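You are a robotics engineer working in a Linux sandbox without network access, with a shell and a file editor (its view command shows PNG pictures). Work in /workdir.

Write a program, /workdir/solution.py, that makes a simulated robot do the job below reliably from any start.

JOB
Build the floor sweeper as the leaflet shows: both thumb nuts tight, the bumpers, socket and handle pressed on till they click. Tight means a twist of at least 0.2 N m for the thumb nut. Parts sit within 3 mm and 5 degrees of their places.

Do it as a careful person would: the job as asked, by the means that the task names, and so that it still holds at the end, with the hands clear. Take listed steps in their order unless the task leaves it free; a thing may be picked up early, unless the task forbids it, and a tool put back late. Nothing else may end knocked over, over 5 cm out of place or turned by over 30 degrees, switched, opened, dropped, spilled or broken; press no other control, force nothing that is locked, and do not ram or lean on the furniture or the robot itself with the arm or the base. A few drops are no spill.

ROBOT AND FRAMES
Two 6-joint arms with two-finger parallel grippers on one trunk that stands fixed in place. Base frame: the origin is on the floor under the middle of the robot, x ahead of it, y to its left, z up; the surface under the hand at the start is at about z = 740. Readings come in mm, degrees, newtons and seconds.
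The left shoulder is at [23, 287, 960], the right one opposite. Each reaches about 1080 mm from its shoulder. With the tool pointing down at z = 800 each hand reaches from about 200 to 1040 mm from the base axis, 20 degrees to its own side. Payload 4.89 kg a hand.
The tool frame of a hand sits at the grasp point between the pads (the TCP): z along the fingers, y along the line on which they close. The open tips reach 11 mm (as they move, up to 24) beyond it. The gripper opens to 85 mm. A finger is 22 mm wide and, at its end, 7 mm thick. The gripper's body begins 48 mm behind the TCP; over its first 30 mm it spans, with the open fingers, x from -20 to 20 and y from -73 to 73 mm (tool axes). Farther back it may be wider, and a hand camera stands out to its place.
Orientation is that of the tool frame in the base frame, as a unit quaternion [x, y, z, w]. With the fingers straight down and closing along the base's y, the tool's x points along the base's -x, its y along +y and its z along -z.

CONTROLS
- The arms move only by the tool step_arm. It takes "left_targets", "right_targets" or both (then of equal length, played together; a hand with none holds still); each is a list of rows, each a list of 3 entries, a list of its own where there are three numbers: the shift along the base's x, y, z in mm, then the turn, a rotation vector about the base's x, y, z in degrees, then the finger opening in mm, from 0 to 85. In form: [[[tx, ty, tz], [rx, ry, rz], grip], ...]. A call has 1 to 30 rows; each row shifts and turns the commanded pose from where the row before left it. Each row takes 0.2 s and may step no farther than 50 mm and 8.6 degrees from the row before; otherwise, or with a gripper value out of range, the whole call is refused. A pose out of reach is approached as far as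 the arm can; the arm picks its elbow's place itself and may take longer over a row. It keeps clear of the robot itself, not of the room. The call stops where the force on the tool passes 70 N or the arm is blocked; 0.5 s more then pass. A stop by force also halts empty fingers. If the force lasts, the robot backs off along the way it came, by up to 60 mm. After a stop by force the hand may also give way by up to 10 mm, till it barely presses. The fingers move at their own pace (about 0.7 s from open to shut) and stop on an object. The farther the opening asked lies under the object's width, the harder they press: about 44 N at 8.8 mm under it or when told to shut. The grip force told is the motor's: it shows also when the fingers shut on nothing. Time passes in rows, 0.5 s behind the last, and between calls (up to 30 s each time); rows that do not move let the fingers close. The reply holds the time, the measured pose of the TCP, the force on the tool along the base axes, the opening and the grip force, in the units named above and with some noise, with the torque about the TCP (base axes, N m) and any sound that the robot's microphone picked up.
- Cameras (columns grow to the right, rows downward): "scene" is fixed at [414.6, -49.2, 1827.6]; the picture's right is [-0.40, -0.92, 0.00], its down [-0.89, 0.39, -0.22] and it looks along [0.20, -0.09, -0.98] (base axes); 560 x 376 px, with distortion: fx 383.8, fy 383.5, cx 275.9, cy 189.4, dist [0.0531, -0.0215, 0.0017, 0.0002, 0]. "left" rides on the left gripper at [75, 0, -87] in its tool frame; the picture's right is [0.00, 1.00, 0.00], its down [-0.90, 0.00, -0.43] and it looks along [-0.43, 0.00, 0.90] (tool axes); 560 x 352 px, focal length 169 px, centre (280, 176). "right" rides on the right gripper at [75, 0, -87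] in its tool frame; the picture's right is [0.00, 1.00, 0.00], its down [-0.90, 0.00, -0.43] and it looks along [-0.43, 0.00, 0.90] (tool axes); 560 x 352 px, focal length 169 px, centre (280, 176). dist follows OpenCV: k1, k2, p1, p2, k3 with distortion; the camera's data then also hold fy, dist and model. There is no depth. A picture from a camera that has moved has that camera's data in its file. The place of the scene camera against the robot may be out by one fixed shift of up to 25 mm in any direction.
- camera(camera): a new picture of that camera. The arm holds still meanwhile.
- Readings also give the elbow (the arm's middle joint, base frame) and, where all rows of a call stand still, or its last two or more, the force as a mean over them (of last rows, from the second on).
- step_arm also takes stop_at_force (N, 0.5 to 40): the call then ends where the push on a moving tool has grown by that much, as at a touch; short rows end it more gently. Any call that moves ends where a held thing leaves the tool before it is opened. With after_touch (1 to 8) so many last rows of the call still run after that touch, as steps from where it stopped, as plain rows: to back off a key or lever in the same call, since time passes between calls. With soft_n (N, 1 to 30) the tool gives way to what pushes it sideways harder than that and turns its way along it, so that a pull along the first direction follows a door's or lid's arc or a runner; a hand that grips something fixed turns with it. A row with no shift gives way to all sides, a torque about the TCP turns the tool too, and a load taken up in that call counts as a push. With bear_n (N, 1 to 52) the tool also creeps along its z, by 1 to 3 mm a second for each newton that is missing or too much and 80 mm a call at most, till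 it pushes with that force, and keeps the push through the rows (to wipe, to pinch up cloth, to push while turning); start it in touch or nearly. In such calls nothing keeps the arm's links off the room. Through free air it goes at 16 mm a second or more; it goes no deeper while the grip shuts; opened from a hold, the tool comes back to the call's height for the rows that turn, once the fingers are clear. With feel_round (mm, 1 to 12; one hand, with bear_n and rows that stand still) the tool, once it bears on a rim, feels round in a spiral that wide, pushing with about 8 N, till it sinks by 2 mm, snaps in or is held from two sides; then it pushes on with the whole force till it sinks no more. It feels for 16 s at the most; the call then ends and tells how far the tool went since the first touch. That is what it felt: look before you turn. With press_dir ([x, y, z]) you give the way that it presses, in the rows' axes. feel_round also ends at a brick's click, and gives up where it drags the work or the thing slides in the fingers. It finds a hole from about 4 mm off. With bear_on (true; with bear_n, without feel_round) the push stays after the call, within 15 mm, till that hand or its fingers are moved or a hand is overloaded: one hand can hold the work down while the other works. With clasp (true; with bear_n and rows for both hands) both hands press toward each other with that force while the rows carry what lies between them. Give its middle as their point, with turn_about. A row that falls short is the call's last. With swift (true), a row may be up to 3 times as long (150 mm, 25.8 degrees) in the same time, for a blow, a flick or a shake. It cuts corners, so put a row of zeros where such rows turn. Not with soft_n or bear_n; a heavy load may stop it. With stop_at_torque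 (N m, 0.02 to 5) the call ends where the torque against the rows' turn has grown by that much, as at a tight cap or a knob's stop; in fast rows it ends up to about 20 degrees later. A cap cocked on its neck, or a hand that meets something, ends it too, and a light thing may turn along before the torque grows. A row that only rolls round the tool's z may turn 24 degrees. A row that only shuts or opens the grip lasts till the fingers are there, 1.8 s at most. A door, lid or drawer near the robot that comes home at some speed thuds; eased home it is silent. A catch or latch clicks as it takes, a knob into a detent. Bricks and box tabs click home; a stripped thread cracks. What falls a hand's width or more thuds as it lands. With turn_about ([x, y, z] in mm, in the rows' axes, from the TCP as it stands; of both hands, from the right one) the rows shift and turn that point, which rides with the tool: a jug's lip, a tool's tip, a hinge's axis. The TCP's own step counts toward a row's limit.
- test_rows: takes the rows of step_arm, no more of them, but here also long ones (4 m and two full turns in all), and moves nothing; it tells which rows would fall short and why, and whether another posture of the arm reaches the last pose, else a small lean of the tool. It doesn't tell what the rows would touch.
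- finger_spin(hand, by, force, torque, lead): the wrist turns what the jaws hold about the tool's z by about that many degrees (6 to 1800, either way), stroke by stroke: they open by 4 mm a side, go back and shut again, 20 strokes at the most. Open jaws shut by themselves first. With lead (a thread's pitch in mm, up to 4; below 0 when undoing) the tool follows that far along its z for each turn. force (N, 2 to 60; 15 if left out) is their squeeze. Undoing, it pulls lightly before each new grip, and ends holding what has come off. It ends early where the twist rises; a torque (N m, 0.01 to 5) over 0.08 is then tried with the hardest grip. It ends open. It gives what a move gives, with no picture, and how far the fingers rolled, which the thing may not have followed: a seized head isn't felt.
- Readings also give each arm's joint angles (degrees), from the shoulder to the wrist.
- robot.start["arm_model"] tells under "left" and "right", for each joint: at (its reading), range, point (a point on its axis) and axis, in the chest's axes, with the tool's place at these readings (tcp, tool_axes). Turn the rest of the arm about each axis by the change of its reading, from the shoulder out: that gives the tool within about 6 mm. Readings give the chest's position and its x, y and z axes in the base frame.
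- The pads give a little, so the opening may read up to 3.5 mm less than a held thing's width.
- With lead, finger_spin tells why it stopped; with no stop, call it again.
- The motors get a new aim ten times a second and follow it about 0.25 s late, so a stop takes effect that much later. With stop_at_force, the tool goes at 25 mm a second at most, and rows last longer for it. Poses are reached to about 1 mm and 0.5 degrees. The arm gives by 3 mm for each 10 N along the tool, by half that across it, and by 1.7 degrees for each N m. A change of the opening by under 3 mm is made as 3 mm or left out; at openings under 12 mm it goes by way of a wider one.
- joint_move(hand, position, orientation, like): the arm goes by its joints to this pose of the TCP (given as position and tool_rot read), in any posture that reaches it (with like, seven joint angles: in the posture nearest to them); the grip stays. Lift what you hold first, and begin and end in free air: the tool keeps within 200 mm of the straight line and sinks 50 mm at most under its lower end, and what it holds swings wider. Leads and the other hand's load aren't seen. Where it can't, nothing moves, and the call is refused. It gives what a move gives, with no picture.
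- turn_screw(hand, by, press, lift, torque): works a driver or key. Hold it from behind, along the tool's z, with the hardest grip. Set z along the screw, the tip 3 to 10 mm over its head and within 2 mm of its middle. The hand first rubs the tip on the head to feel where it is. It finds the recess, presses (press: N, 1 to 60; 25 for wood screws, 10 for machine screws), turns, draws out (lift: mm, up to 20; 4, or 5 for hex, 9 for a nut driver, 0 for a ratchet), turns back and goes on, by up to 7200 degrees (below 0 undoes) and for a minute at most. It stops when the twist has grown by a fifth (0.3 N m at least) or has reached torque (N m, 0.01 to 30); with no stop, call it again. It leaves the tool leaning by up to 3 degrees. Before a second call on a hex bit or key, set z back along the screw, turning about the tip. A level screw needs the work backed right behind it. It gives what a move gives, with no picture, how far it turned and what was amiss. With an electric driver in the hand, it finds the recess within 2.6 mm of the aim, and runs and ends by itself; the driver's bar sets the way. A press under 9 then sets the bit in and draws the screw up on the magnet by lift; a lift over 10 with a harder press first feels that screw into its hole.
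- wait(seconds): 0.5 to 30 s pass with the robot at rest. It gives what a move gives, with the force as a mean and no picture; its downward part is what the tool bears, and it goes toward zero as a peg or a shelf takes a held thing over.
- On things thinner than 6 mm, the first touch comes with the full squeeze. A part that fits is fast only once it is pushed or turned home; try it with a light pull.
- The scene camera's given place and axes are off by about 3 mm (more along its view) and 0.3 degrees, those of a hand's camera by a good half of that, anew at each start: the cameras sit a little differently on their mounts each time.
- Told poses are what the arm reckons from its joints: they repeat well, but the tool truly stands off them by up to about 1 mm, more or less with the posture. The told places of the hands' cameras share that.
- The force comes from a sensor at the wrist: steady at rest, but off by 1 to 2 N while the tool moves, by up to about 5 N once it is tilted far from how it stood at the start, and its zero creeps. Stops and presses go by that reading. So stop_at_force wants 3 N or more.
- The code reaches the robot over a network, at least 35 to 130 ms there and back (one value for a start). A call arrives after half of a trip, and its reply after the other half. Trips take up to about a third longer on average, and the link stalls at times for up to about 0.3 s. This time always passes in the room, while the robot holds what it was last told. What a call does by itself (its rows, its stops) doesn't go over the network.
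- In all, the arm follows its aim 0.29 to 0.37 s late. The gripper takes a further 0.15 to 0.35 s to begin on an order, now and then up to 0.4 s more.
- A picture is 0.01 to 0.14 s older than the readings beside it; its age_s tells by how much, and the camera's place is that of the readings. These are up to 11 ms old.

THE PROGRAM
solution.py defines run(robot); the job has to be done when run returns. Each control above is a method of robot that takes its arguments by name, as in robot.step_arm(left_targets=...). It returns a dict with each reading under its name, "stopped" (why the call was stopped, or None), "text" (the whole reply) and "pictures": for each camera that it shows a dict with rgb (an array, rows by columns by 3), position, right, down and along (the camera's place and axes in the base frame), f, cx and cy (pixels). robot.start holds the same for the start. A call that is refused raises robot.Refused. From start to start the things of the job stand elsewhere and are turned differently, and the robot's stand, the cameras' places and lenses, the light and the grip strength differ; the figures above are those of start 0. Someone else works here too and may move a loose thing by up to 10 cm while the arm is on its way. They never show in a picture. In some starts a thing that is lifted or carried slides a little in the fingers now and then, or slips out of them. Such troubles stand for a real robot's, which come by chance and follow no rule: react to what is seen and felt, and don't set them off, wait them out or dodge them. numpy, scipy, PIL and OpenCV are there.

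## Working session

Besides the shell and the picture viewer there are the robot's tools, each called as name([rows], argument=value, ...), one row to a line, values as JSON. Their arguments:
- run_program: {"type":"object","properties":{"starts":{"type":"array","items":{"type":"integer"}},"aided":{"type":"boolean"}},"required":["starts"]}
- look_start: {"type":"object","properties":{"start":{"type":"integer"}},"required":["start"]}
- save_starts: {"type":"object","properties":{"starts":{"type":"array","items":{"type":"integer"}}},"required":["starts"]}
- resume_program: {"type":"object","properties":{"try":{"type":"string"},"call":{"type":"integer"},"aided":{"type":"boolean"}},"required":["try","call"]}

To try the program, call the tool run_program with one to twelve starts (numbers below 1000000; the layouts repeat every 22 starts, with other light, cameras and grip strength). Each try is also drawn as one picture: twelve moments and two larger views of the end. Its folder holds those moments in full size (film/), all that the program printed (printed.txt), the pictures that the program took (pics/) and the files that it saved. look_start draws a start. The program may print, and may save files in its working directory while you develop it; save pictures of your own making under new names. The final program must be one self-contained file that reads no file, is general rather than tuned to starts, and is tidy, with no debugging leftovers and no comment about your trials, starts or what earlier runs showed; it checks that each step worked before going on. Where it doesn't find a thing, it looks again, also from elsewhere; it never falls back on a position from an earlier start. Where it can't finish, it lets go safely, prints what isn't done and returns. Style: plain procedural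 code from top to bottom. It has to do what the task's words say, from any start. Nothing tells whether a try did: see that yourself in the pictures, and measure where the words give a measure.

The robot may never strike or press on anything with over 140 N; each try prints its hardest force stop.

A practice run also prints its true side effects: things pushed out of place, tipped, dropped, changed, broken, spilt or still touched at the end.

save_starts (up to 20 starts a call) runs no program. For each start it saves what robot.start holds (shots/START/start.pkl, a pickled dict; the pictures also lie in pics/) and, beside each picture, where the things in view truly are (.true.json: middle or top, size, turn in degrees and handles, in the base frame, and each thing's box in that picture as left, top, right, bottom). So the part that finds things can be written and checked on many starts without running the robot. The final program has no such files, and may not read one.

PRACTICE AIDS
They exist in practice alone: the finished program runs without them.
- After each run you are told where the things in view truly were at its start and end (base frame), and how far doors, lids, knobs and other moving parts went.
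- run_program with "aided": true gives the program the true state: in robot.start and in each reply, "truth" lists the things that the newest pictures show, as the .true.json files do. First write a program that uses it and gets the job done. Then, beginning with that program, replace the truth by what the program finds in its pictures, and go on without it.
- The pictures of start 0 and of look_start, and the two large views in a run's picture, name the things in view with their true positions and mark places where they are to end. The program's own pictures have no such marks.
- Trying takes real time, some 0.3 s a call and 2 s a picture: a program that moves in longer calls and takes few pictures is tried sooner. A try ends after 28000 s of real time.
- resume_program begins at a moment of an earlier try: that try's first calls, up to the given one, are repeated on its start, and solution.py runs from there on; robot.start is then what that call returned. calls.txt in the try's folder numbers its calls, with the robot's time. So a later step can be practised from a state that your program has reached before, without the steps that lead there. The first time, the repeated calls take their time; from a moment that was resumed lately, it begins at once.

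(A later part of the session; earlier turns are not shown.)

View /workdir/v/a.png

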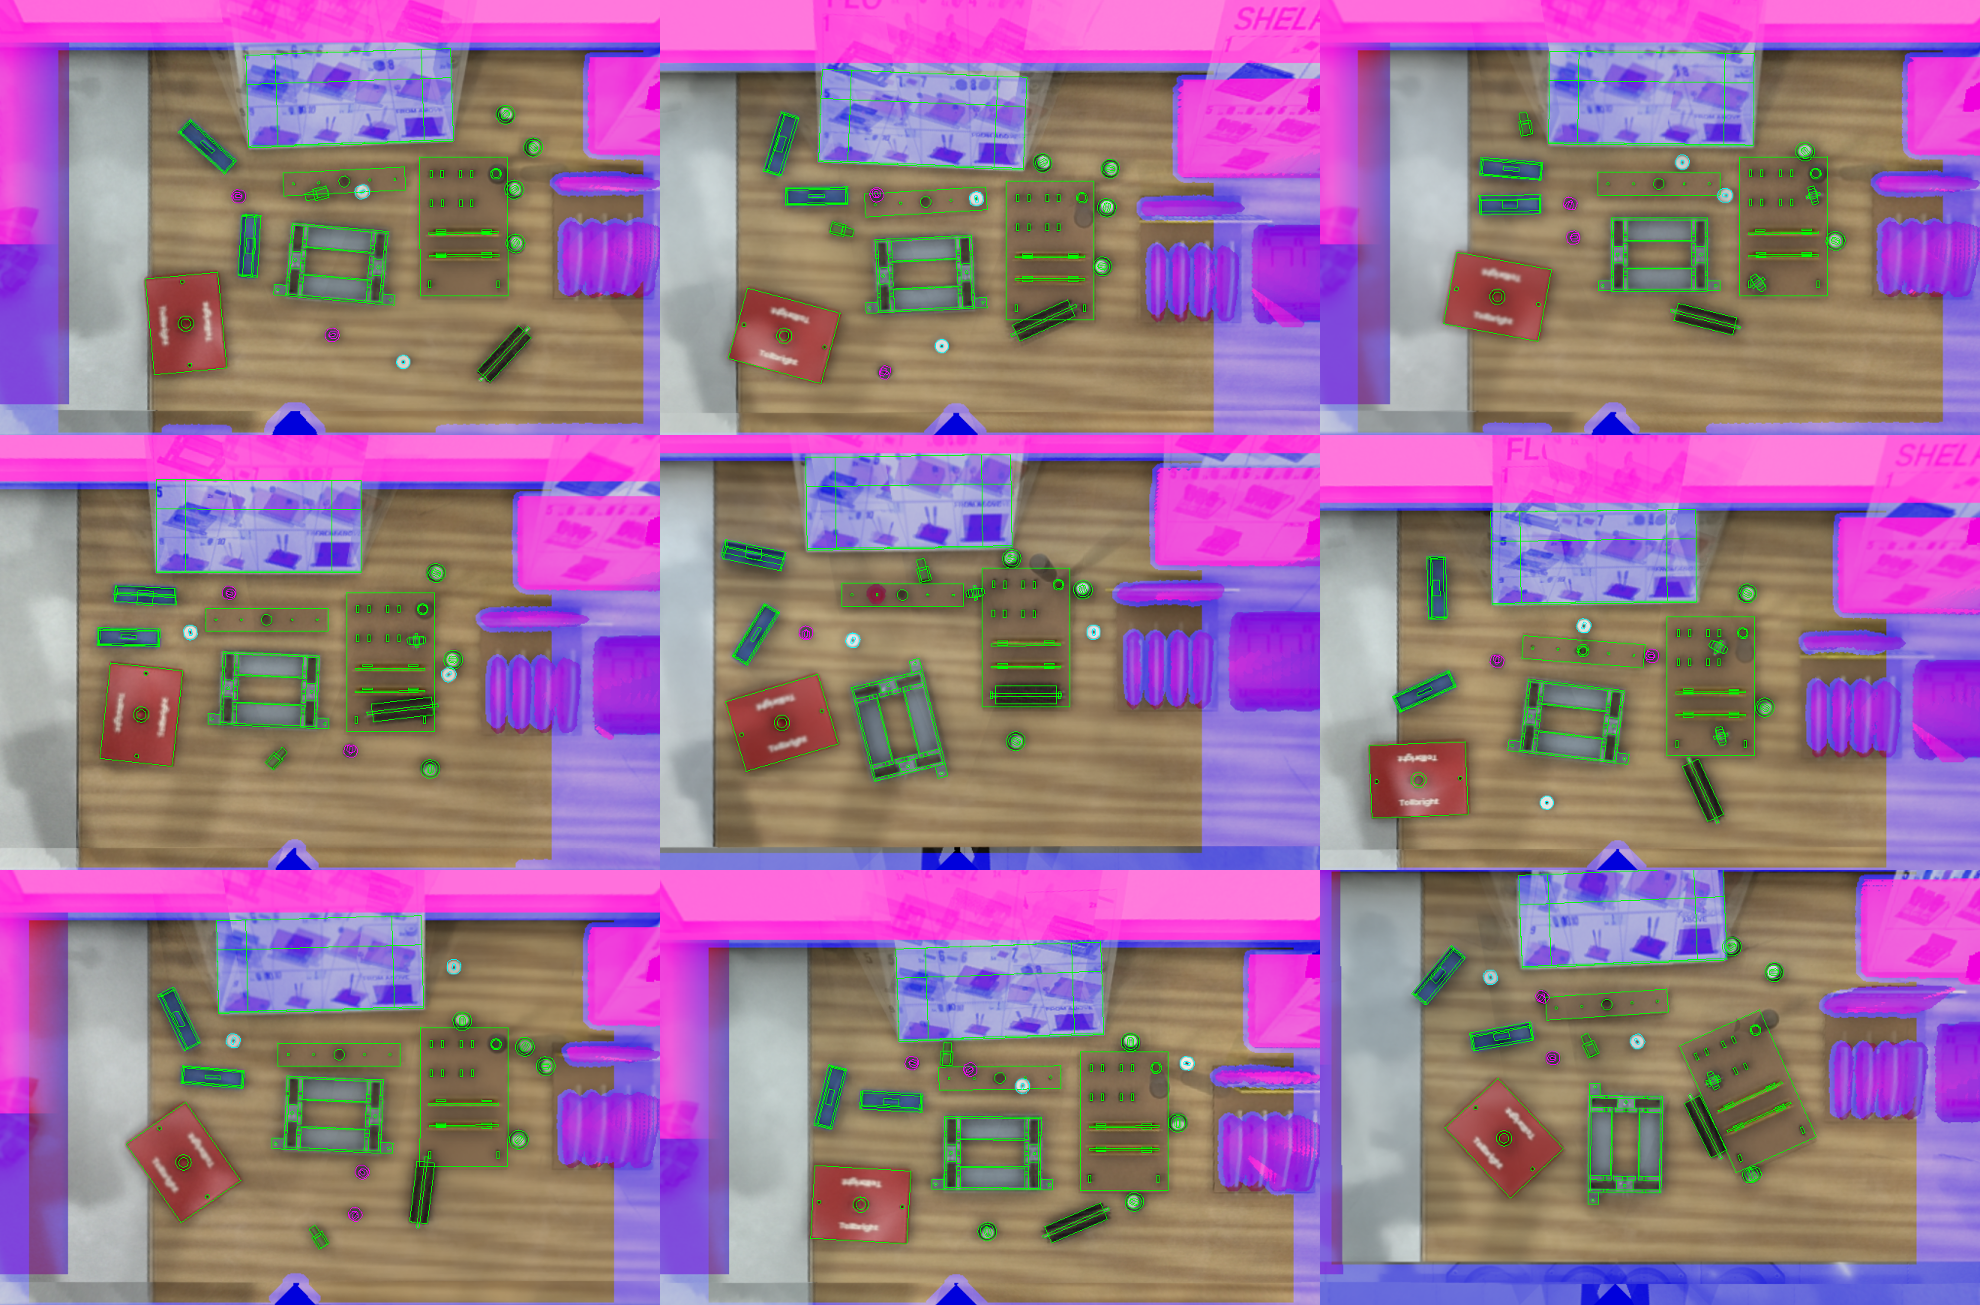

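```bash
cd /workdir && ls && wc -l src/*.py && cat src/00_head.py src/10_solids.py src/15_parts.py
```

```text
build.py
dev.py
devhook.py
e1.py
e2.py
ed.py
geo0.py
lib0.py
mont.py
mount0.pkl
pics
pv.py
runs
shapefit.py
shots
solution.py
src
start0
t1.py
t2.py
t3.py
t4.py
v
   76 src/00_head.py
   70 src/10_solids.py
  104 src/15_parts.py
  316 src/20_vision.py
  306 src/30_world.py
  262 src/40_arms.py
   18 src/50_looking.py
 1152 total
"""Builds the floor sweeper in the order of its leaflet.

Lengths are in mm and angles in degrees. A pose is a 4 x 4 matrix in the base frame.
Every part has a solid model. The models are fitted to the pictures of the hand cameras,
on the bench and again in the fingers, and the same models keep the hands clear of things.
"""
import functools
import itertools

import cv2
import numpy as np
from scipy import ndimage
from scipy.spatial import ConvexHull
from scipy.spatial.transform import Rotation

HANDS = ("left", "right")
X, Y, Z = np.eye(3)
RANDOM = np.random.default_rng(1)


# ---------------------------------------------------------------- poses

def unit(v):
    return v / (np.linalg.norm(v, axis=-1, keepdims=True) + 1e-12)


def turn(vector):
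    return cv2.Rodrigues(np.radians(np.asarray(vector, float)))[0]


def turn_of(rotation):
    return Rotation.from_matrix(rotation).as_rotvec(degrees=True)


def turn_onto(a, b):
    """The smallest rotation that takes direction a to direction b."""
    axis = np.cross(a, b)
    if np.linalg.norm(axis) < 1e-6:
        axis = np.cross(a, X if abs(a[0]) < 0.9 else Y)
    return turn(unit(axis) * angle(a, b))


def angle(a, b):
    return float(np.degrees(np.arccos(np.clip(unit(a) @ unit(b), -1, 1))))


def pose(place=(0, 0, 0), rotation=None):
    result = np.eye(4)
    result[:3, 3] = place
    if rotation is not None:
        result[:3, :3] = rotation
    return result


def inverse(p):
    return pose(-p[:3, :3].T @ p[:3, 3], p[:3, :3].T)


def apply(p, points):
    return np.asarray(points, float) @ p[:3, :3].T + p[:3, 3]


def shifted(p, by):
    return pose(p[:3, 3] + by, p[:3, :3])


def apart(a, b):
    """Distance and angle between two poses."""
    cosine = (np.sum(a[:3, :3] * b[:3, :3]) - 1) / 2
    return float(np.linalg.norm(a[:3, 3] - b[:3, 3])), float(np.degrees(np.arccos(np.clip(cosine, -1, 1))))


def heading(v):
    return float(np.degrees(np.arctan2(v[1], v[0])))


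# ---------------------------------------------------------------- solid models

BENCH, DARK, WHITE, GREY, YELLOW, BLUE, RED, GREEN, BRISTLE, STEEL, HIDDEN = range(11)
NOTHING = -1


def box(xs, ys, zs, paint):
    return np.array(list(itertools.product(xs, ys, zs)), float), paint


def lathe(profile, paint, at=(0, 0), sides=24):
    """A convex solid turned about z, from (radius, height) pairs."""
    around = (np.arange(sides) + 0.5) * 2 * np.pi / sides
    grow = 2 / (1 + np.cos(np.pi / sides))
    return np.array([[at[0] + grow * r * np.cos(a), at[1] + grow * r * np.sin(a), z]
                     for r, z in profile for a in around]), paint


def model(solids, spacing=2.0):
    """The face planes of convex solids, with sample points along their edges and on their skin."""
    planes, first, edges, facets = [], [], [], []
    for corners, paint in solids:
        hull = ConvexHull(corners)
        first.append(len(planes))
        planes.extend(np.unique(hull.equations.round(5), axis=0))
        facets.extend((corners[three], plane[:3], paint) for three, plane in zip(hull.simplices, hull.equations))
        for i, j in np.argwhere(hull.neighbors > np.arange(len(hull.simplices))[:, None]):
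            one, two = hull.equations[i, :3], hull.equations[hull.neighbors[i, j], :3]
            if one @ two < 0.9999:
                a, b = corners[np.delete(hull.simplices[i], j)]
                count = max(1, round(np.linalg.norm(b - a) / spacing))
                edges.extend([a + (b - a) * (k + 0.5) / count, unit(b - a), one, two] for k in range(count))
    edges, corners = np.array(edges).reshape(-1, 4, 3), np.vstack([c for c, _ in solids])
    middle = (corners.min(axis=0) + corners.max(axis=0)) / 2
    shape = {"solids": solids, "planes": np.array(planes), "first": np.array(first), "corners": corners,
             "paint": np.array([paint for _, paint in solids]), "middle": middle,
             "half": corners.max(axis=0) - middle, "radius": np.linalg.norm(corners - middle, axis=1).max(),
             "point": edges[:, 0], "tangent": edges[:, 1], "one": edges[:, 2], "two": edges[:, 3]}
    triangles, normals, colours = (np.array(column) for column in zip(*facets))
    area = np.linalg.norm(np.cross(triangles[:, 1] - triangles[:, 0], triangles[:, 2] - triangles[:, 0]), axis=1)
    chosen = RANDOM.choice(len(area), 1500, p=area / area.sum())
    skin = np.einsum("nk,nkj->nj", RANDOM.dirichlet([1, 1, 1], len(chosen)), triangles[chosen])
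    outside = np.flatnonzero(distance_to(shape, skin + 0.03 * normals[chosen]) > 0)[:400]
    shape.update(skin=skin[outside], skin_normal=normals[chosen[outside]], skin_paint=colours[chosen[outside]],
                 hull=np.vstack([edges[np.sum(edges[:, 2] * edges[:, 3], axis=1) < 0.9, 0], skin[outside]]))
    return shape


def cast(shape, eye, rays):
    """Depth, paint and surface normal where rays from one eye first meet a model."""
    normals, first = shape["planes"][:, :3].astype(np.float32), shape["first"]
    slope = normals @ rays.T.astype(np.float32)
    slope[np.abs(slope) < 1e-7] = 1e-7
    depth = -(normals @ eye + shape["planes"][:, 3]).astype(np.float32)[:, None] / slope
    enter, leave = np.where(slope < 0, depth, -np.inf), np.where(slope > 0, depth, np.inf)
    best, face, paint = np.full(len(rays), 1e6), np.zeros(len(rays), int), np.full(len(rays), NOTHING)
    for begin, end, colour in zip(first, np.append(first[1:], len(normals)), shape["paint"]):
        near = enter[begin:end].max(axis=0)
        hit = np.flatnonzero((near < leave[begin:end].min(axis=0)) & (near > 0) & (near < best))
        best[hit], paint[hit] = near[hit], colour
        face[hit] = begin + enter[begin:end, hit].argmax(axis=0)
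    return best, paint, np.where(paint[:, None] == NOTHING, 0, normals[face])


def distance_to(shape, points):
    """A lower bound of the distance from each point to a model, below zero inside it."""
    height = points @ shape["planes"][:, :3].T + shape["planes"][:, 3]
    return np.maximum.reduceat(height, shape["first"], axis=1).min(axis=1)


# ---------------------------------------------------------------- the parts

STUD_X, STUD_TOP, WALL_TOP = 85.6, 57.0, 26.6
PIN_X, PIN_Y, PIN_TOP, EAR_TOP = 116.0, -64.0, 21.0, 9.0
COVER_TOP, BOSS_TOP = 16.0, 35.0
HANDLE_LENGTH = 209.0


def chassis_solids():
    """The chassis: x along the roller, the ears toward -y, z from the bench."""
    solids, wall = [], (5, WALL_TOP)
    for s in (-1, 1):
        inner, outer = (s * 65.9, s * 74.1), (s * 93.7, s * 99)
        solids += [box((-99, 99), (s * 71, s * 75), wall, GREY),
                   box((-66, 66), (s * 27.3, s * 71), (5, 7), GREY),
                   box((-66, 66), (s * 27.3, s * 29.5), (5, 12.8), GREY),
                   box((s * 74.1, s * 93.7), (-17, 17), wall, GREY),
                   box((s * 99, s * 124), (-74.8, -53.5), (5, EAR_TOP), GREY),
                   box(outer, (-71, 71), (5, 17), GREY),
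                   box(outer, (-36.2, 36.2), wall, GREY),
                   box(inner, (-22.3, 22.3), (5, 16.5), GREY),
                   lathe([(2.9, WALL_TOP), (2.9, STUD_TOP - 1), (2.1, STUD_TOP)], STEEL, (s * STUD_X, 0), 10),
                   lathe([(2.5, EAR_TOP), (2.5, PIN_TOP)], STEEL, (s * PIN_X, PIN_Y), 10)]
        for t in (-1, 1):
            solids += [box(outer, (t * 43.8, t * 71), wall, GREY),
                       box(inner, (t * 43.8, t * 71), wall, GREY),
                       box(inner, (t * 27.8, t * 36.2), wall, GREY),
                       box(inner, (t * 27.8, t * 71), (5, 17), GREY),
                       box(inner, (t * 4.1, t * 22.3), wall, GREY)]
    return solids


def pan_solids():
    solids = [box((-61.5, 61.5), (-16, 16), (0, 2), BLUE), box((-15.7, 15.7), (-3, 3), (2, 32), BLUE)]
    levels = ((61.5, 16.0, 0), (63.7, 18.2, 20))
    for s in (-1, 1):
        solids.append((np.array([[t * x, s * (y - inset), z] for x, y, z in levels
                                 for t in (-1, 1) for inset in (0, 2.2)]), BLUE))
        solids.append((np.array([[s * (x - inset), t * y, z] for x, y, z in levels
                                 for t in (-1, 1) for inset in (0, 2.2)]), BLUE))
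    return solids


def rack_solids():
    """The board that holds the combs and the handle: x from the first comb toward the second."""
    solids = [box((-84, 201), (-90, 90), (0, 8), BENCH), lathe([(10.5, 8), (10.5, 30)], BENCH, (166, -66), 12)]
    forks = [(-60, y) for y in (-70, 70)] + [(x, y) for x in (107, 167) for y in (-17, 6, 44, 67)]
    solids += [box((x + s * 2, x + s * 5), (y - 10, y + 10), (8, 18), BENCH)
               for x in (0, 47) for y in (-47, 47) for s in (-1, 1)]
    return solids + [box((x - 7, x + 7), (y - 2.5, y + 2.5), (8, 33), BENCH) for x, y in forks]


SHAPES = {
    "chassis": model(chassis_solids(), 3.0),
    "roller": model([lathe([(18.2, -62), (18.2, 62)], BRISTLE), lathe([(2.7, -73.4), (2.7, 73.4)], STEEL, sides=10)]),
    "wheel": model([lathe([(17, -6.2), (19, -4.3), (19, 4.3), (17, 6.2)], DARK),
                    lathe([(13.4, -6.3), (13.4, 6.3)], WHITE), lathe([(6.5, -8.4), (6.5, 8.4)], WHITE, sides=12),
                    lathe([(2.75, -14.7), (2.75, 14.7)], STEEL, sides=10)]),
    "comb": model([box((-71.5, 71.5), (-1.55, 1.55), (-13, 13), YELLOW)]),
    "pan": model(pan_solids()),
    "cover": model([box((-98.6, 98.6), (-74.6, 74.6), (0, COVER_TOP), RED),
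                    lathe([(15.7, 1), (15.7, BOSS_TOP)], RED), lathe([(9.6, 1), (9.6, BOSS_TOP + 0.1)], STEEL)]
                   + [lathe([(4, 1), (4, COVER_TOP + 0.1)], STEEL, (s * STUD_X, 0), 12) for s in (-1, 1)], 2.5),
    "nut": model([lathe([(13.4, -3.5), (13.4, 7.5)], DARK), lathe([(8, -7.5), (8, 0)], DARK),
                  lathe([(2.9, -7.6), (2.9, 7.6)], STEEL, sides=12)]),
    "bumper": model([lathe([(13.6, -7), (13.6, 7)], WHITE), lathe([(3.1, -7.1), (3.1, 7.1)], STEEL, sides=12)]),
    "socket": model([lathe([(12.1, -5), (12.1, 23)], GREEN), lathe([(6.9, -23), (7.9, -21.5), (7.9, 0)], GREEN),
                     lathe([(8, 0), (8, 23.1)], STEEL)]),
    "handle": model([lathe([(9.8, 131), (10.8, 133), (10.8, 204), (7.8, HANDLE_LENGTH)], DARK),
                     lathe([(7, 0), (8, 1.5), (8, 140)], STEEL)]),
    "rack": model(rack_solids(), 4.0),
    "leaflet": model([(np.array([[x + back, y, z] for x, z in ((0, 0), (127, 285)) for back in (0, 3)
                                 for y in (-210, 210)]), WHITE),
                      (np.array([[x, y, z] for x, z in ((3, 0), (190, 0), (115, 250)) for y in (-150, 150)]), HIDDEN),
                      box((3, 190), (-210, 210), (0, 1), HIDDEN)], 8.0),
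    "strip": model([box((-125, 125), (-23.5, 23.5), (0, 8), BENCH), lathe([(11, 8), (11, 20)], BENCH, sides=12)]
                   + [lathe([(2.2, 8), (2.2, 17)], BENCH, (x, 0), 8) for x in (-104, -52, 52, 104)], 3.0),
}
ROUND = ("roller", "wheel", "nut", "bumper", "socket", "handle")
COUNTS = {"chassis": 1, "cover": 1, "pan": 2, "comb": 2, "handle": 1, "roller": 1, "socket": 1,
          "wheel": 4, "nut": 2, "bumper": 2}


def tip_of(gap):
    """How far the finger tips reach beyond the TCP: the fingers swing on links."""
    return float(np.sqrt(57.5 ** 2 - (gap / 2 - 5.5) ** 2) - 33.2)


@functools.cache
def fingers_model(gap):
    """The pads, links and palm in the tool frame."""
    half, tip = gap / 2, tip_of(gap)
    solids = [box((-20, 20), (-36, 36), (-70, -52), HIDDEN), box((-34, 34), (-36, 36), (-90, -66), HIDDEN)]
    sections = ((11, [(half, tip), (half + 7.5, tip), (half, tip - 38), (half + 7.5, tip - 38)]),
                (8, [(half + 5, tip - 6), (half + 11, tip - 8), (half + 14, tip - 40), (half + 5, tip - 40)]),
                (19.5, [(half + 1, tip - 46), (half + 6, tip - 41), (half + 13, tip - 43), (half + 15, tip - 49),
                        (21, -66), (6, -66)]),
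                (14, [(half + 8, tip - 43), (half + 29, tip - 47), (half + 33, tip - 55), (half / 2 + 50, -68),
                      (21, -68)]))
    for s, (wide, corners) in itertools.product((-1, 1), sections):
        solids.append((np.array([[x, s * y, z] for x in (-wide, wide) for y, z in corners]), HIDDEN))
    return model(solids)
```

```bash
cd /workdir && cat src/20_vision.py
```

```text
# ---------------------------------------------------------------- pictures

WOOD = np.array([1.19, 1.0, 0.725])
MOUNT = {}
CAST = {}


def wood_colour(rgb):
    top = cv2.GaussianBlur(rgb[:rgb.shape[0] // 2 + 15], (0, 0), 1.5)
    hue, saturation, value = cv2.split(cv2.cvtColor(top, cv2.COLOR_RGB2HSV))
    wood = (hue > 11) & (hue < 27) & (saturation > 65) & (saturation < 160) & (value > 60)
    return np.median(top[wood], axis=0) if wood.sum() > 500 else WOOD * 120


def soft(value, width):
    return np.clip(0.5 + value / (2 * width), 0, 1)


def paints(image):
    """How much each pixel of a picture, balanced against the wood, looks like each paint."""
    red, green, blue = cv2.split(cv2.GaussianBlur(image, (0, 0), 0.6))
    total = red + green + blue
    light = total / WOOD.sum()
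    a, b = (red - green) / (total + 0.15), ((red + green) / 2 - blue) / (total + 0.15)
    warm = 0.55 * a + 0.83 * b
    out = np.zeros(image.shape[:2] + (STEEL,), np.float32)
    out[..., RED] = soft(a - 0.8 * b - 0.035, 0.02) * soft(a - 0.07, 0.02) * soft(light - 0.1, 0.03)
    out[..., GREEN] = soft(-a - 0.01, 0.02) * soft(b - 0.045, 0.02) * soft(light - 0.12, 0.04)
    out[..., BLUE] = soft(-warm - 0.125, 0.03) * soft(light - 0.1, 0.03)
    out[..., YELLOW] = soft(b - 0.235, 0.035) * (1 - out[..., RED]) * (1 - out[..., GREEN])
    plain = np.clip(1 - out.sum(axis=2), 0, 1)
    brown = soft(warm - 0.075, 0.025) * soft(light - 0.11, 0.04)
    out[..., BENCH] = plain * brown
    out[..., DARK] = plain * (1 - brown) * soft(0.75 - light, 0.15)
    out[..., WHITE] = plain * (1 - brown) * soft(light - 0.75, 0.15)
    out[..., GREY] = plain * (1 - brown) * soft(light - 0.25, 0.1)
    out[..., BRISTLE] = soft(0.42 - cv2.morphologyEx(light, cv2.MORPH_OPEN, np.ones((5, 5))), 0.12)
    return out


def make_view(picture, hand, tool, gap):
    rgb = picture["rgb"]
    wood = wood_colour(rgb)
    tint = CAST.setdefault(hand, wood / wood[1] / WOOD)
    image = (rgb / (tint * wood[1])).astype(np.float32)
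    axes = np.array([picture["right"], picture["down"], picture["along"]], float).T
    return {"hand": hand, "tool": tool, "gap": gap, "image": image, "paint": paints(image),
            "told": pose(picture["position"], Rotation.from_matrix(axes).as_matrix()),
            "f": picture["f"], "centre": np.array([picture["cx"], picture["cy"]]) - 0.5}


def eye_of(view):
    return view["told"] @ MOUNT[view["hand"]]


def to_pixels(view, points):
    """Pixels of points that are given in the camera's frame."""
    return points[..., :2] / np.maximum(points[..., 2:], 1.0) * view["f"] + view["centre"]


def project(view, points):
    return to_pixels(view, apply(inverse(eye_of(view)), points))


def to_rays(view, pixels):
    """Rays of unit depth in the camera's frame."""
    flat = (pixels - view["centre"]) / view["f"]
    return np.concatenate([flat, np.ones(flat.shape[:-1] + (1,))], axis=-1)


def sample(image, pixels, border=cv2.BORDER_REPLICATE):
    pixels = pixels.astype(np.float32)
    return cv2.remap(image, pixels[..., 0], pixels[..., 1], cv2.INTER_LINEAR, borderMode=border)


def outline_mask(view, bodies, margin=0):
    """The pixels that these (model, pose) bodies cover."""
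    mask = np.zeros(view["image"].shape[:2], np.uint8)
    for shape, place in bodies:
        local = inverse(eye_of(view)) @ place
        for corners, _ in shape["solids"]:
            points = apply(local, corners)
            if points[:, 2].min() > 1:
                pixels = np.round(np.clip(to_pixels(view, points), -3000, 3000) * 8).astype(np.int32)
                cv2.fillConvexPoly(mask, cv2.convexHull(pixels), 1, shift=3)
    return cv2.dilate(mask, np.ones((2 * margin + 1,) * 2, np.uint8)) > 0


def open_pixels(view):
    """1 where the hand's own fingers leave the view free."""
    if "open" not in view:
        free = ~outline_mask(view, [(fingers_model(round(view["gap"])), view["tool"])], 2)
        free[:2], free[-2:], free[:, :2], free[:, -2:] = False, False, False, False
        view["open"] = free.astype(np.float32)
    return view["open"]


# ---------------------------------------------------------------- fitting models to pictures

def visible_edges(view, shape, place, others):
    """The edge samples of a model that show in a view, the paints on their two sides, and which stand alone."""
    local = inverse(eye_of(view)) @ place
    back = inverse(local)
    sight = back[:3, 3] - shape["point"]
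    one, two = np.sum(sight * shape["one"], axis=1), np.sum(sight * shape["two"], axis=1)
    crease = (one > 0) & (two > 0) & (np.sum(shape["one"] * shape["two"], axis=1) < 0.5)
    points = apply(local, shape["point"])
    pixels = to_pixels(view, points)
    free = sample(open_pixels(view), pixels[None], cv2.BORDER_CONSTANT)[0] > 0.99
    along = to_pixels(view, points + shape["tangent"] @ local[:3, :3].T) - pixels
    broad = np.linalg.norm(along, axis=1) * points[:, 2] / view["f"] > 0.35
    index = np.flatnonzero(((one * two < 0) | crease) & free & broad & (points[:, 2] > 20))
    if not len(index):
        return index, None, None
    normal = unit(along[index, ::-1] * [1, -1])
    rays = to_rays(view, pixels[index, None] + normal[:, None] * np.array([-2.2, -0.3, 0.3, 2.2])[:, None])
    rays = rays.reshape(-1, 3)
    depth, paint, facing = cast(shape, back[:3, 3], rays @ back[:3, :3].T)
    own = np.ones(len(rays), bool)
    for other, where in others:
        seen_from = inverse(where) @ eye_of(view)
        ways = rays @ seen_from[:3, :3].T
        miss = np.linalg.norm(np.cross(unit(ways), other["middle"] - seen_from[:3, 3]), axis=1)
        near = np.flatnonzero(miss < other["radius"])
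        if len(near):
            far, colour, _ = cast(other, seen_from[:3, 3], ways[near])
            nearer = far < depth[near]
            near = near[nearer]
            depth[near], paint[near], facing[near], own[near] = far[nearer], colour[nearer], 0, False
    depth, paint, own = depth.reshape(-1, 4), paint.reshape(-1, 4), own.reshape(-1, 4)
    bend = np.linalg.norm(np.diff(facing.reshape(-1, 4, 3), axis=1), axis=2)
    border = np.diff(paint, axis=1) != 0
    lone = np.all((border | (bend > 1.05)) == [False, True, False], axis=1)
    tinted = np.all(border == [False, True, False], axis=1) & np.isin(paint, (YELLOW, BLUE, RED, GREEN)).any(axis=1)
    in_front = depth[:, 1:3].min(axis=1) > 0.96 * points[index, 2] - 1
    keep = (lone | tinted) & in_front & own[:, 1:3].any(axis=1) & (paint != HIDDEN).all(axis=1)
    return index[keep], paint[keep, 1:3], lone[keep]


def find_edges(view, shape, place, others, reach):
    """Searches across each expected edge for the real one; gives model points, normals, pixels and weights."""
    index, sides, lone = visible_edges(view, shape, place, others)
    if not len(index):
        return np.zeros((0, 3)), np.zeros((0, 2)), np.zeros((0, 2)), np.zeros(0)
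    points = shape["point"][index]
    pixels = project(view, apply(place, points))
    along = unit(project(view, apply(place, points + shape["tangent"][index])) - pixels)
    normal = along[:, ::-1] * [1, -1]
    offsets = np.arange(-2 * np.ceil(reach) - 4, 2 * np.ceil(reach) + 5) / 2
    line = pixels[:, None] + normal[:, None] * offsets[:, None]
    colour = sum(sample(view["image"], line + along[:, None] * k) for k in (-1, 0, 1)) / 3
    inward = np.where(np.isin(sides[:, 0], shape["paint"]), -2.0, 2.0)[:, None]
    shading = unit(sample(view["image"], (pixels + normal * inward)[:, None])) * ~lone[:, None, None]
    colour = colour - shading * np.sum(colour * shading, axis=2, keepdims=True)
    slope = np.linalg.norm(ndimage.gaussian_filter1d(colour, 1.2, axis=1, order=1), axis=2) * 2
    looks = np.dstack([sample(view["paint"][..., k:k + 3], line) for k in range(0, STEEL, 3)])
    rows = np.arange(len(index))
    agree = np.ones((len(index), len(offsets) - 8))
    for side, part in ((0, slice(0, -8)), (1, slice(8, None))):
        here, there = sides[:, side], sides[:, 1 - side]
        alike = looks[rows, part, np.clip(here, 0, BRISTLE)]
        unlike = 1 - 0.6 * looks[rows, part, np.clip(there, 0, BRISTLE)] * (there != STEEL)[:, None]
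        agree *= np.where((here == NOTHING)[:, None], unlike, np.where((here == STEEL)[:, None], 0.6, 0.1 + 0.9 * alike))
    middle = slope[:, 4:-4]
    peak = (middle >= slope[:, 3:-5]) & (middle > slope[:, 5:-3])
    score = peak * agree * middle ** 2 / (middle ** 2 + 0.06 ** 2)
    best = np.argmax(score * np.sqrt(middle) * np.exp(-0.5 * (offsets[4:-4] / reach) ** 2), axis=1)
    low, top, high = (slope[rows, best + k] for k in (3, 4, 5))
    fine = np.clip(0.25 * (high - low) / np.maximum(2 * top - low - high, 1e-6), -0.25, 0.25)
    return points, normal, pixels + normal * (offsets[best + 4] + fine)[:, None], score[rows, best]


def edge_rows(view, place, edges, pivot):
    """Edge errors in pixels, and how they change with the body's pose and with the camera's mount."""
    points, normal, found, _ = edges
    eye = eye_of(view)
    world = apply(place, points)
    local = apply(inverse(eye), world)
    error = np.sum((found - to_pixels(view, local)) * normal, axis=1)
    pull = np.column_stack([normal, -np.sum(normal * local[:, :2], axis=1) / local[:, 2]]) * view["f"] / local[:, 2:]
    in_world = pull @ eye[:3, :3].T
    by_body = np.hstack([in_world, np.radians(np.cross(world - pivot[:3, 3], in_world))])
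    by_mount = -np.hstack([pull, np.radians(np.cross(local, pull))])
    return error, by_body, by_mount


def nudged(place, step):
    return pose(place[:3, 3] + step[:3], turn(step[3:]) @ place[:3, :3])


def offset_of(place, origin):
    return np.concatenate([place[:3, 3] - origin[:3, 3], turn_of(place[:3, :3] @ origin[:3, :3].T)])


def fit_edges(views, shape, guess, leeway, others=(), reaches=(5, 3, 2, 1.5), pivot=None):
    """Refines a pose. Leeway is how far the guess may be off along and about the axes of the pivot.

    Gives the pose and the share of the expected edges that were found in place.
    """
    origin = pose(apply(guess, shape["middle"])) if pivot is None else pivot
    axes = np.kron(np.eye(2), origin[:3, :3])
    stiffness = axes @ np.diag(1 / np.asarray(leeway, float) ** 2) @ axes.T
    pivot, place, share = origin, guess, 0.0
    for reach in reaches:
        edges = [find_edges(view, shape, place, others, reach) for view in views]
        trust = np.concatenate([found[3] for found in edges] + [[]])
        if len(trust) < 8:
            return place, 0.0
        for _ in range(4):
            rows = [edge_rows(view, place, found, pivot) for view, found in zip(views, edges)]
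            error, slope = np.concatenate([r[0] for r in rows]), np.vstack([r[1] for r in rows])
            weight = trust / (1 + (error / (0.4 * reach)) ** 2) ** 1.5
            pivot = nudged(pivot, np.linalg.solve(slope.T @ (slope * weight[:, None]) + stiffness,
                                                  slope.T @ (weight * error) - stiffness @ offset_of(pivot, origin)))
            place = pivot @ inverse(origin) @ guess
        share = float(np.mean(np.minimum(1, 4 * trust) * np.exp(-0.5 * (error / 0.8) ** 2)))
    return place, share


def fit_mounts(views, shape, guess, leeway, others=(), reaches=(5, 3, 2, 1.5, 1.5)):
    """Fits a body and, with it, how the hand cameras really sit on their mounts."""
    stiffness = np.diag(1 / np.concatenate([leeway, [1.2, 1.2, 4, 0.2, 0.2, 0.2] * 2]) ** 2)
    place = guess
    for reach in reaches:
        edges = [find_edges(view, shape, place, others, reach) for view in views]
        for _ in range(4):
            state = np.concatenate([offset_of(place, guess)] + [offset_of(MOUNT[hand], np.eye(4)) for hand in HANDS])
            matrix, vector = stiffness.copy(), -stiffness @ state
            for view, found in zip(views, edges):
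                error, by_body, by_mount = edge_rows(view, place, found, place)
                slope = np.hstack([by_body] + [by_mount * (hand == view["hand"]) for hand in HANDS])
                weight = 0.2 * found[3] / (1 + (error / (0.5 * reach)) ** 2) ** 1.5
                matrix += slope.T @ (slope * weight[:, None])
                vector += slope.T @ (weight * error)
            step = np.linalg.solve(matrix, vector).reshape(3, 6)
            place = nudged(place, step[0])
            for hand, change in zip(HANDS, step[1:]):
                MOUNT[hand] = MOUNT[hand] @ pose(change[:3], turn(change[3:]))
    return place


def paint_table(view, others):
    """For each pixel and paint: 1 where it shows, -1 where it doesn't, little where a known thing explains it."""
    table = np.zeros(view["image"].shape[:2] + (HIDDEN + 1,), np.float32)
    table[..., :STEEL] = 2 * view["paint"] - 1
    for shape, place in others:
        own = set(shape["paint"]) - {BENCH, STEEL}
        if HIDDEN in own:
            table[outline_mask(view, [(shape, place)], 1)] = 0
        elif own:
            own |= {DARK, WHITE, BRISTLE} if GREY in own else {DARK, BRISTLE} if own & {DARK, BRISTLE} else {BRISTLE}
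            covered = outline_mask(view, [(shape, place)], 1)
            table[covered] = np.minimum(table[covered], [0.15 if paint in own else 1 for paint in range(HIDDEN + 1)])
    return table * open_pixels(view)[..., None]


def paint_score(views, tables, shape, places, count):
    """For each pose, how much of the model's visible skin lies on pixels of its own paint."""
    score, seen = np.zeros(len(places)), np.full(len(places), 1e-6)
    for view, table in zip(views, tables):
        local = (inverse(eye_of(view)) @ places).astype(np.float32)
        points = local[:, :3, :3] @ shape["skin"][:count].T.astype(np.float32) + local[:, :3, 3:]
        normals = local[:, :3, :3] @ shape["skin_normal"][:count].T.astype(np.float32)
        facing = np.maximum(0, -np.sum(points * normals, axis=1) / np.linalg.norm(points, axis=1))
        scale = view["f"] / np.maximum(points[:, 2], 1)
        column = np.clip(points[:, 0] * scale + view["centre"][0] + 0.5, 0, table.shape[1] - 1).astype(int)
        row = np.clip(points[:, 1] * scale + view["centre"][1] + 0.5, 0, table.shape[0] - 1).astype(int)
        value = table[row, column, shape["skin_paint"][:count]]
        score += np.sum(facing * value, axis=1)
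        seen += np.sum(facing * (value != 0), axis=1)
    return score, score / seen


def stands_out(views, tables, shape, place):
    """How far the model's paints end where its outline ends."""
    spill, own = [], sorted(set(shape["paint"]) - {STEEL})
    for view, table in zip(views, tables):
        inside = outline_mask(view, [(shape, place)], 2)
        ring = (cv2.dilate(inside.astype(np.uint8), np.ones((5, 5), np.uint8)) > 0) & ~inside
        spill.extend(table[ring][:, own].max(axis=1) > 0.3)
    return max(0.1, 1 - 2 * np.mean(spill)) if spill else 0.0


def jostled(places, pivots, spread):
    """Poses moved at random along and about the axes of their pivots."""
    noise = RANDOM.normal(size=(len(places), 6)) * spread
    moves = np.tile(np.eye(4), (len(places), 1, 1))
    moves[:, :3, 3], moves[:, :3, :3] = noise[:, :3], Rotation.from_rotvec(noise[:, 3:], degrees=True).as_matrix()
    return pivots @ moves @ np.linalg.inv(pivots) @ places


def search_pose(views, tables, shape, places, leeway, others, pivot=None, tries=5):
    """Climbs from the best of many guesses, first by paint and then by edges; gives a pose and its merit."""
    places = places[np.argsort(-paint_score(views, tables, shape, places, 100)[0])]
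    best = (places[0], 0.0)
    for _ in range(tries):
        place = places[0]
        differs = np.linalg.norm(places[:, :3, 2] - place[:3, 2], axis=1) > 0.4
        differs |= np.linalg.norm(places[:, :3, 3] - place[:3, 3], axis=1) > 6
        if shape["radius"] > 60:
            differs |= places[:, :3, 0] @ place[:3, 0] < 0.9
        for scale in (1, 0.7, 0.5, 0.35, 0.2, 0.12):
            centre = pose(apply(place, shape["middle"])) if pivot is None else pivot
            near = jostled(np.tile(place, (50, 1, 1)), centre, np.multiply(leeway, scale))
            near[0] = place
            place = near[np.argmax(paint_score(views, tables, shape, near, 400)[0])]
        place, share = fit_edges(views, shape, place, leeway, others, (4, 2.5, 1.5), pivot)
        merit = share * (0.5 + 0.5 * paint_score(views, tables, shape, place[None], 400)[1][0])
        if merit > best[1]:
            best = (place, merit)
        places = places[differs]
        if not len(places):
            break
    return best
```

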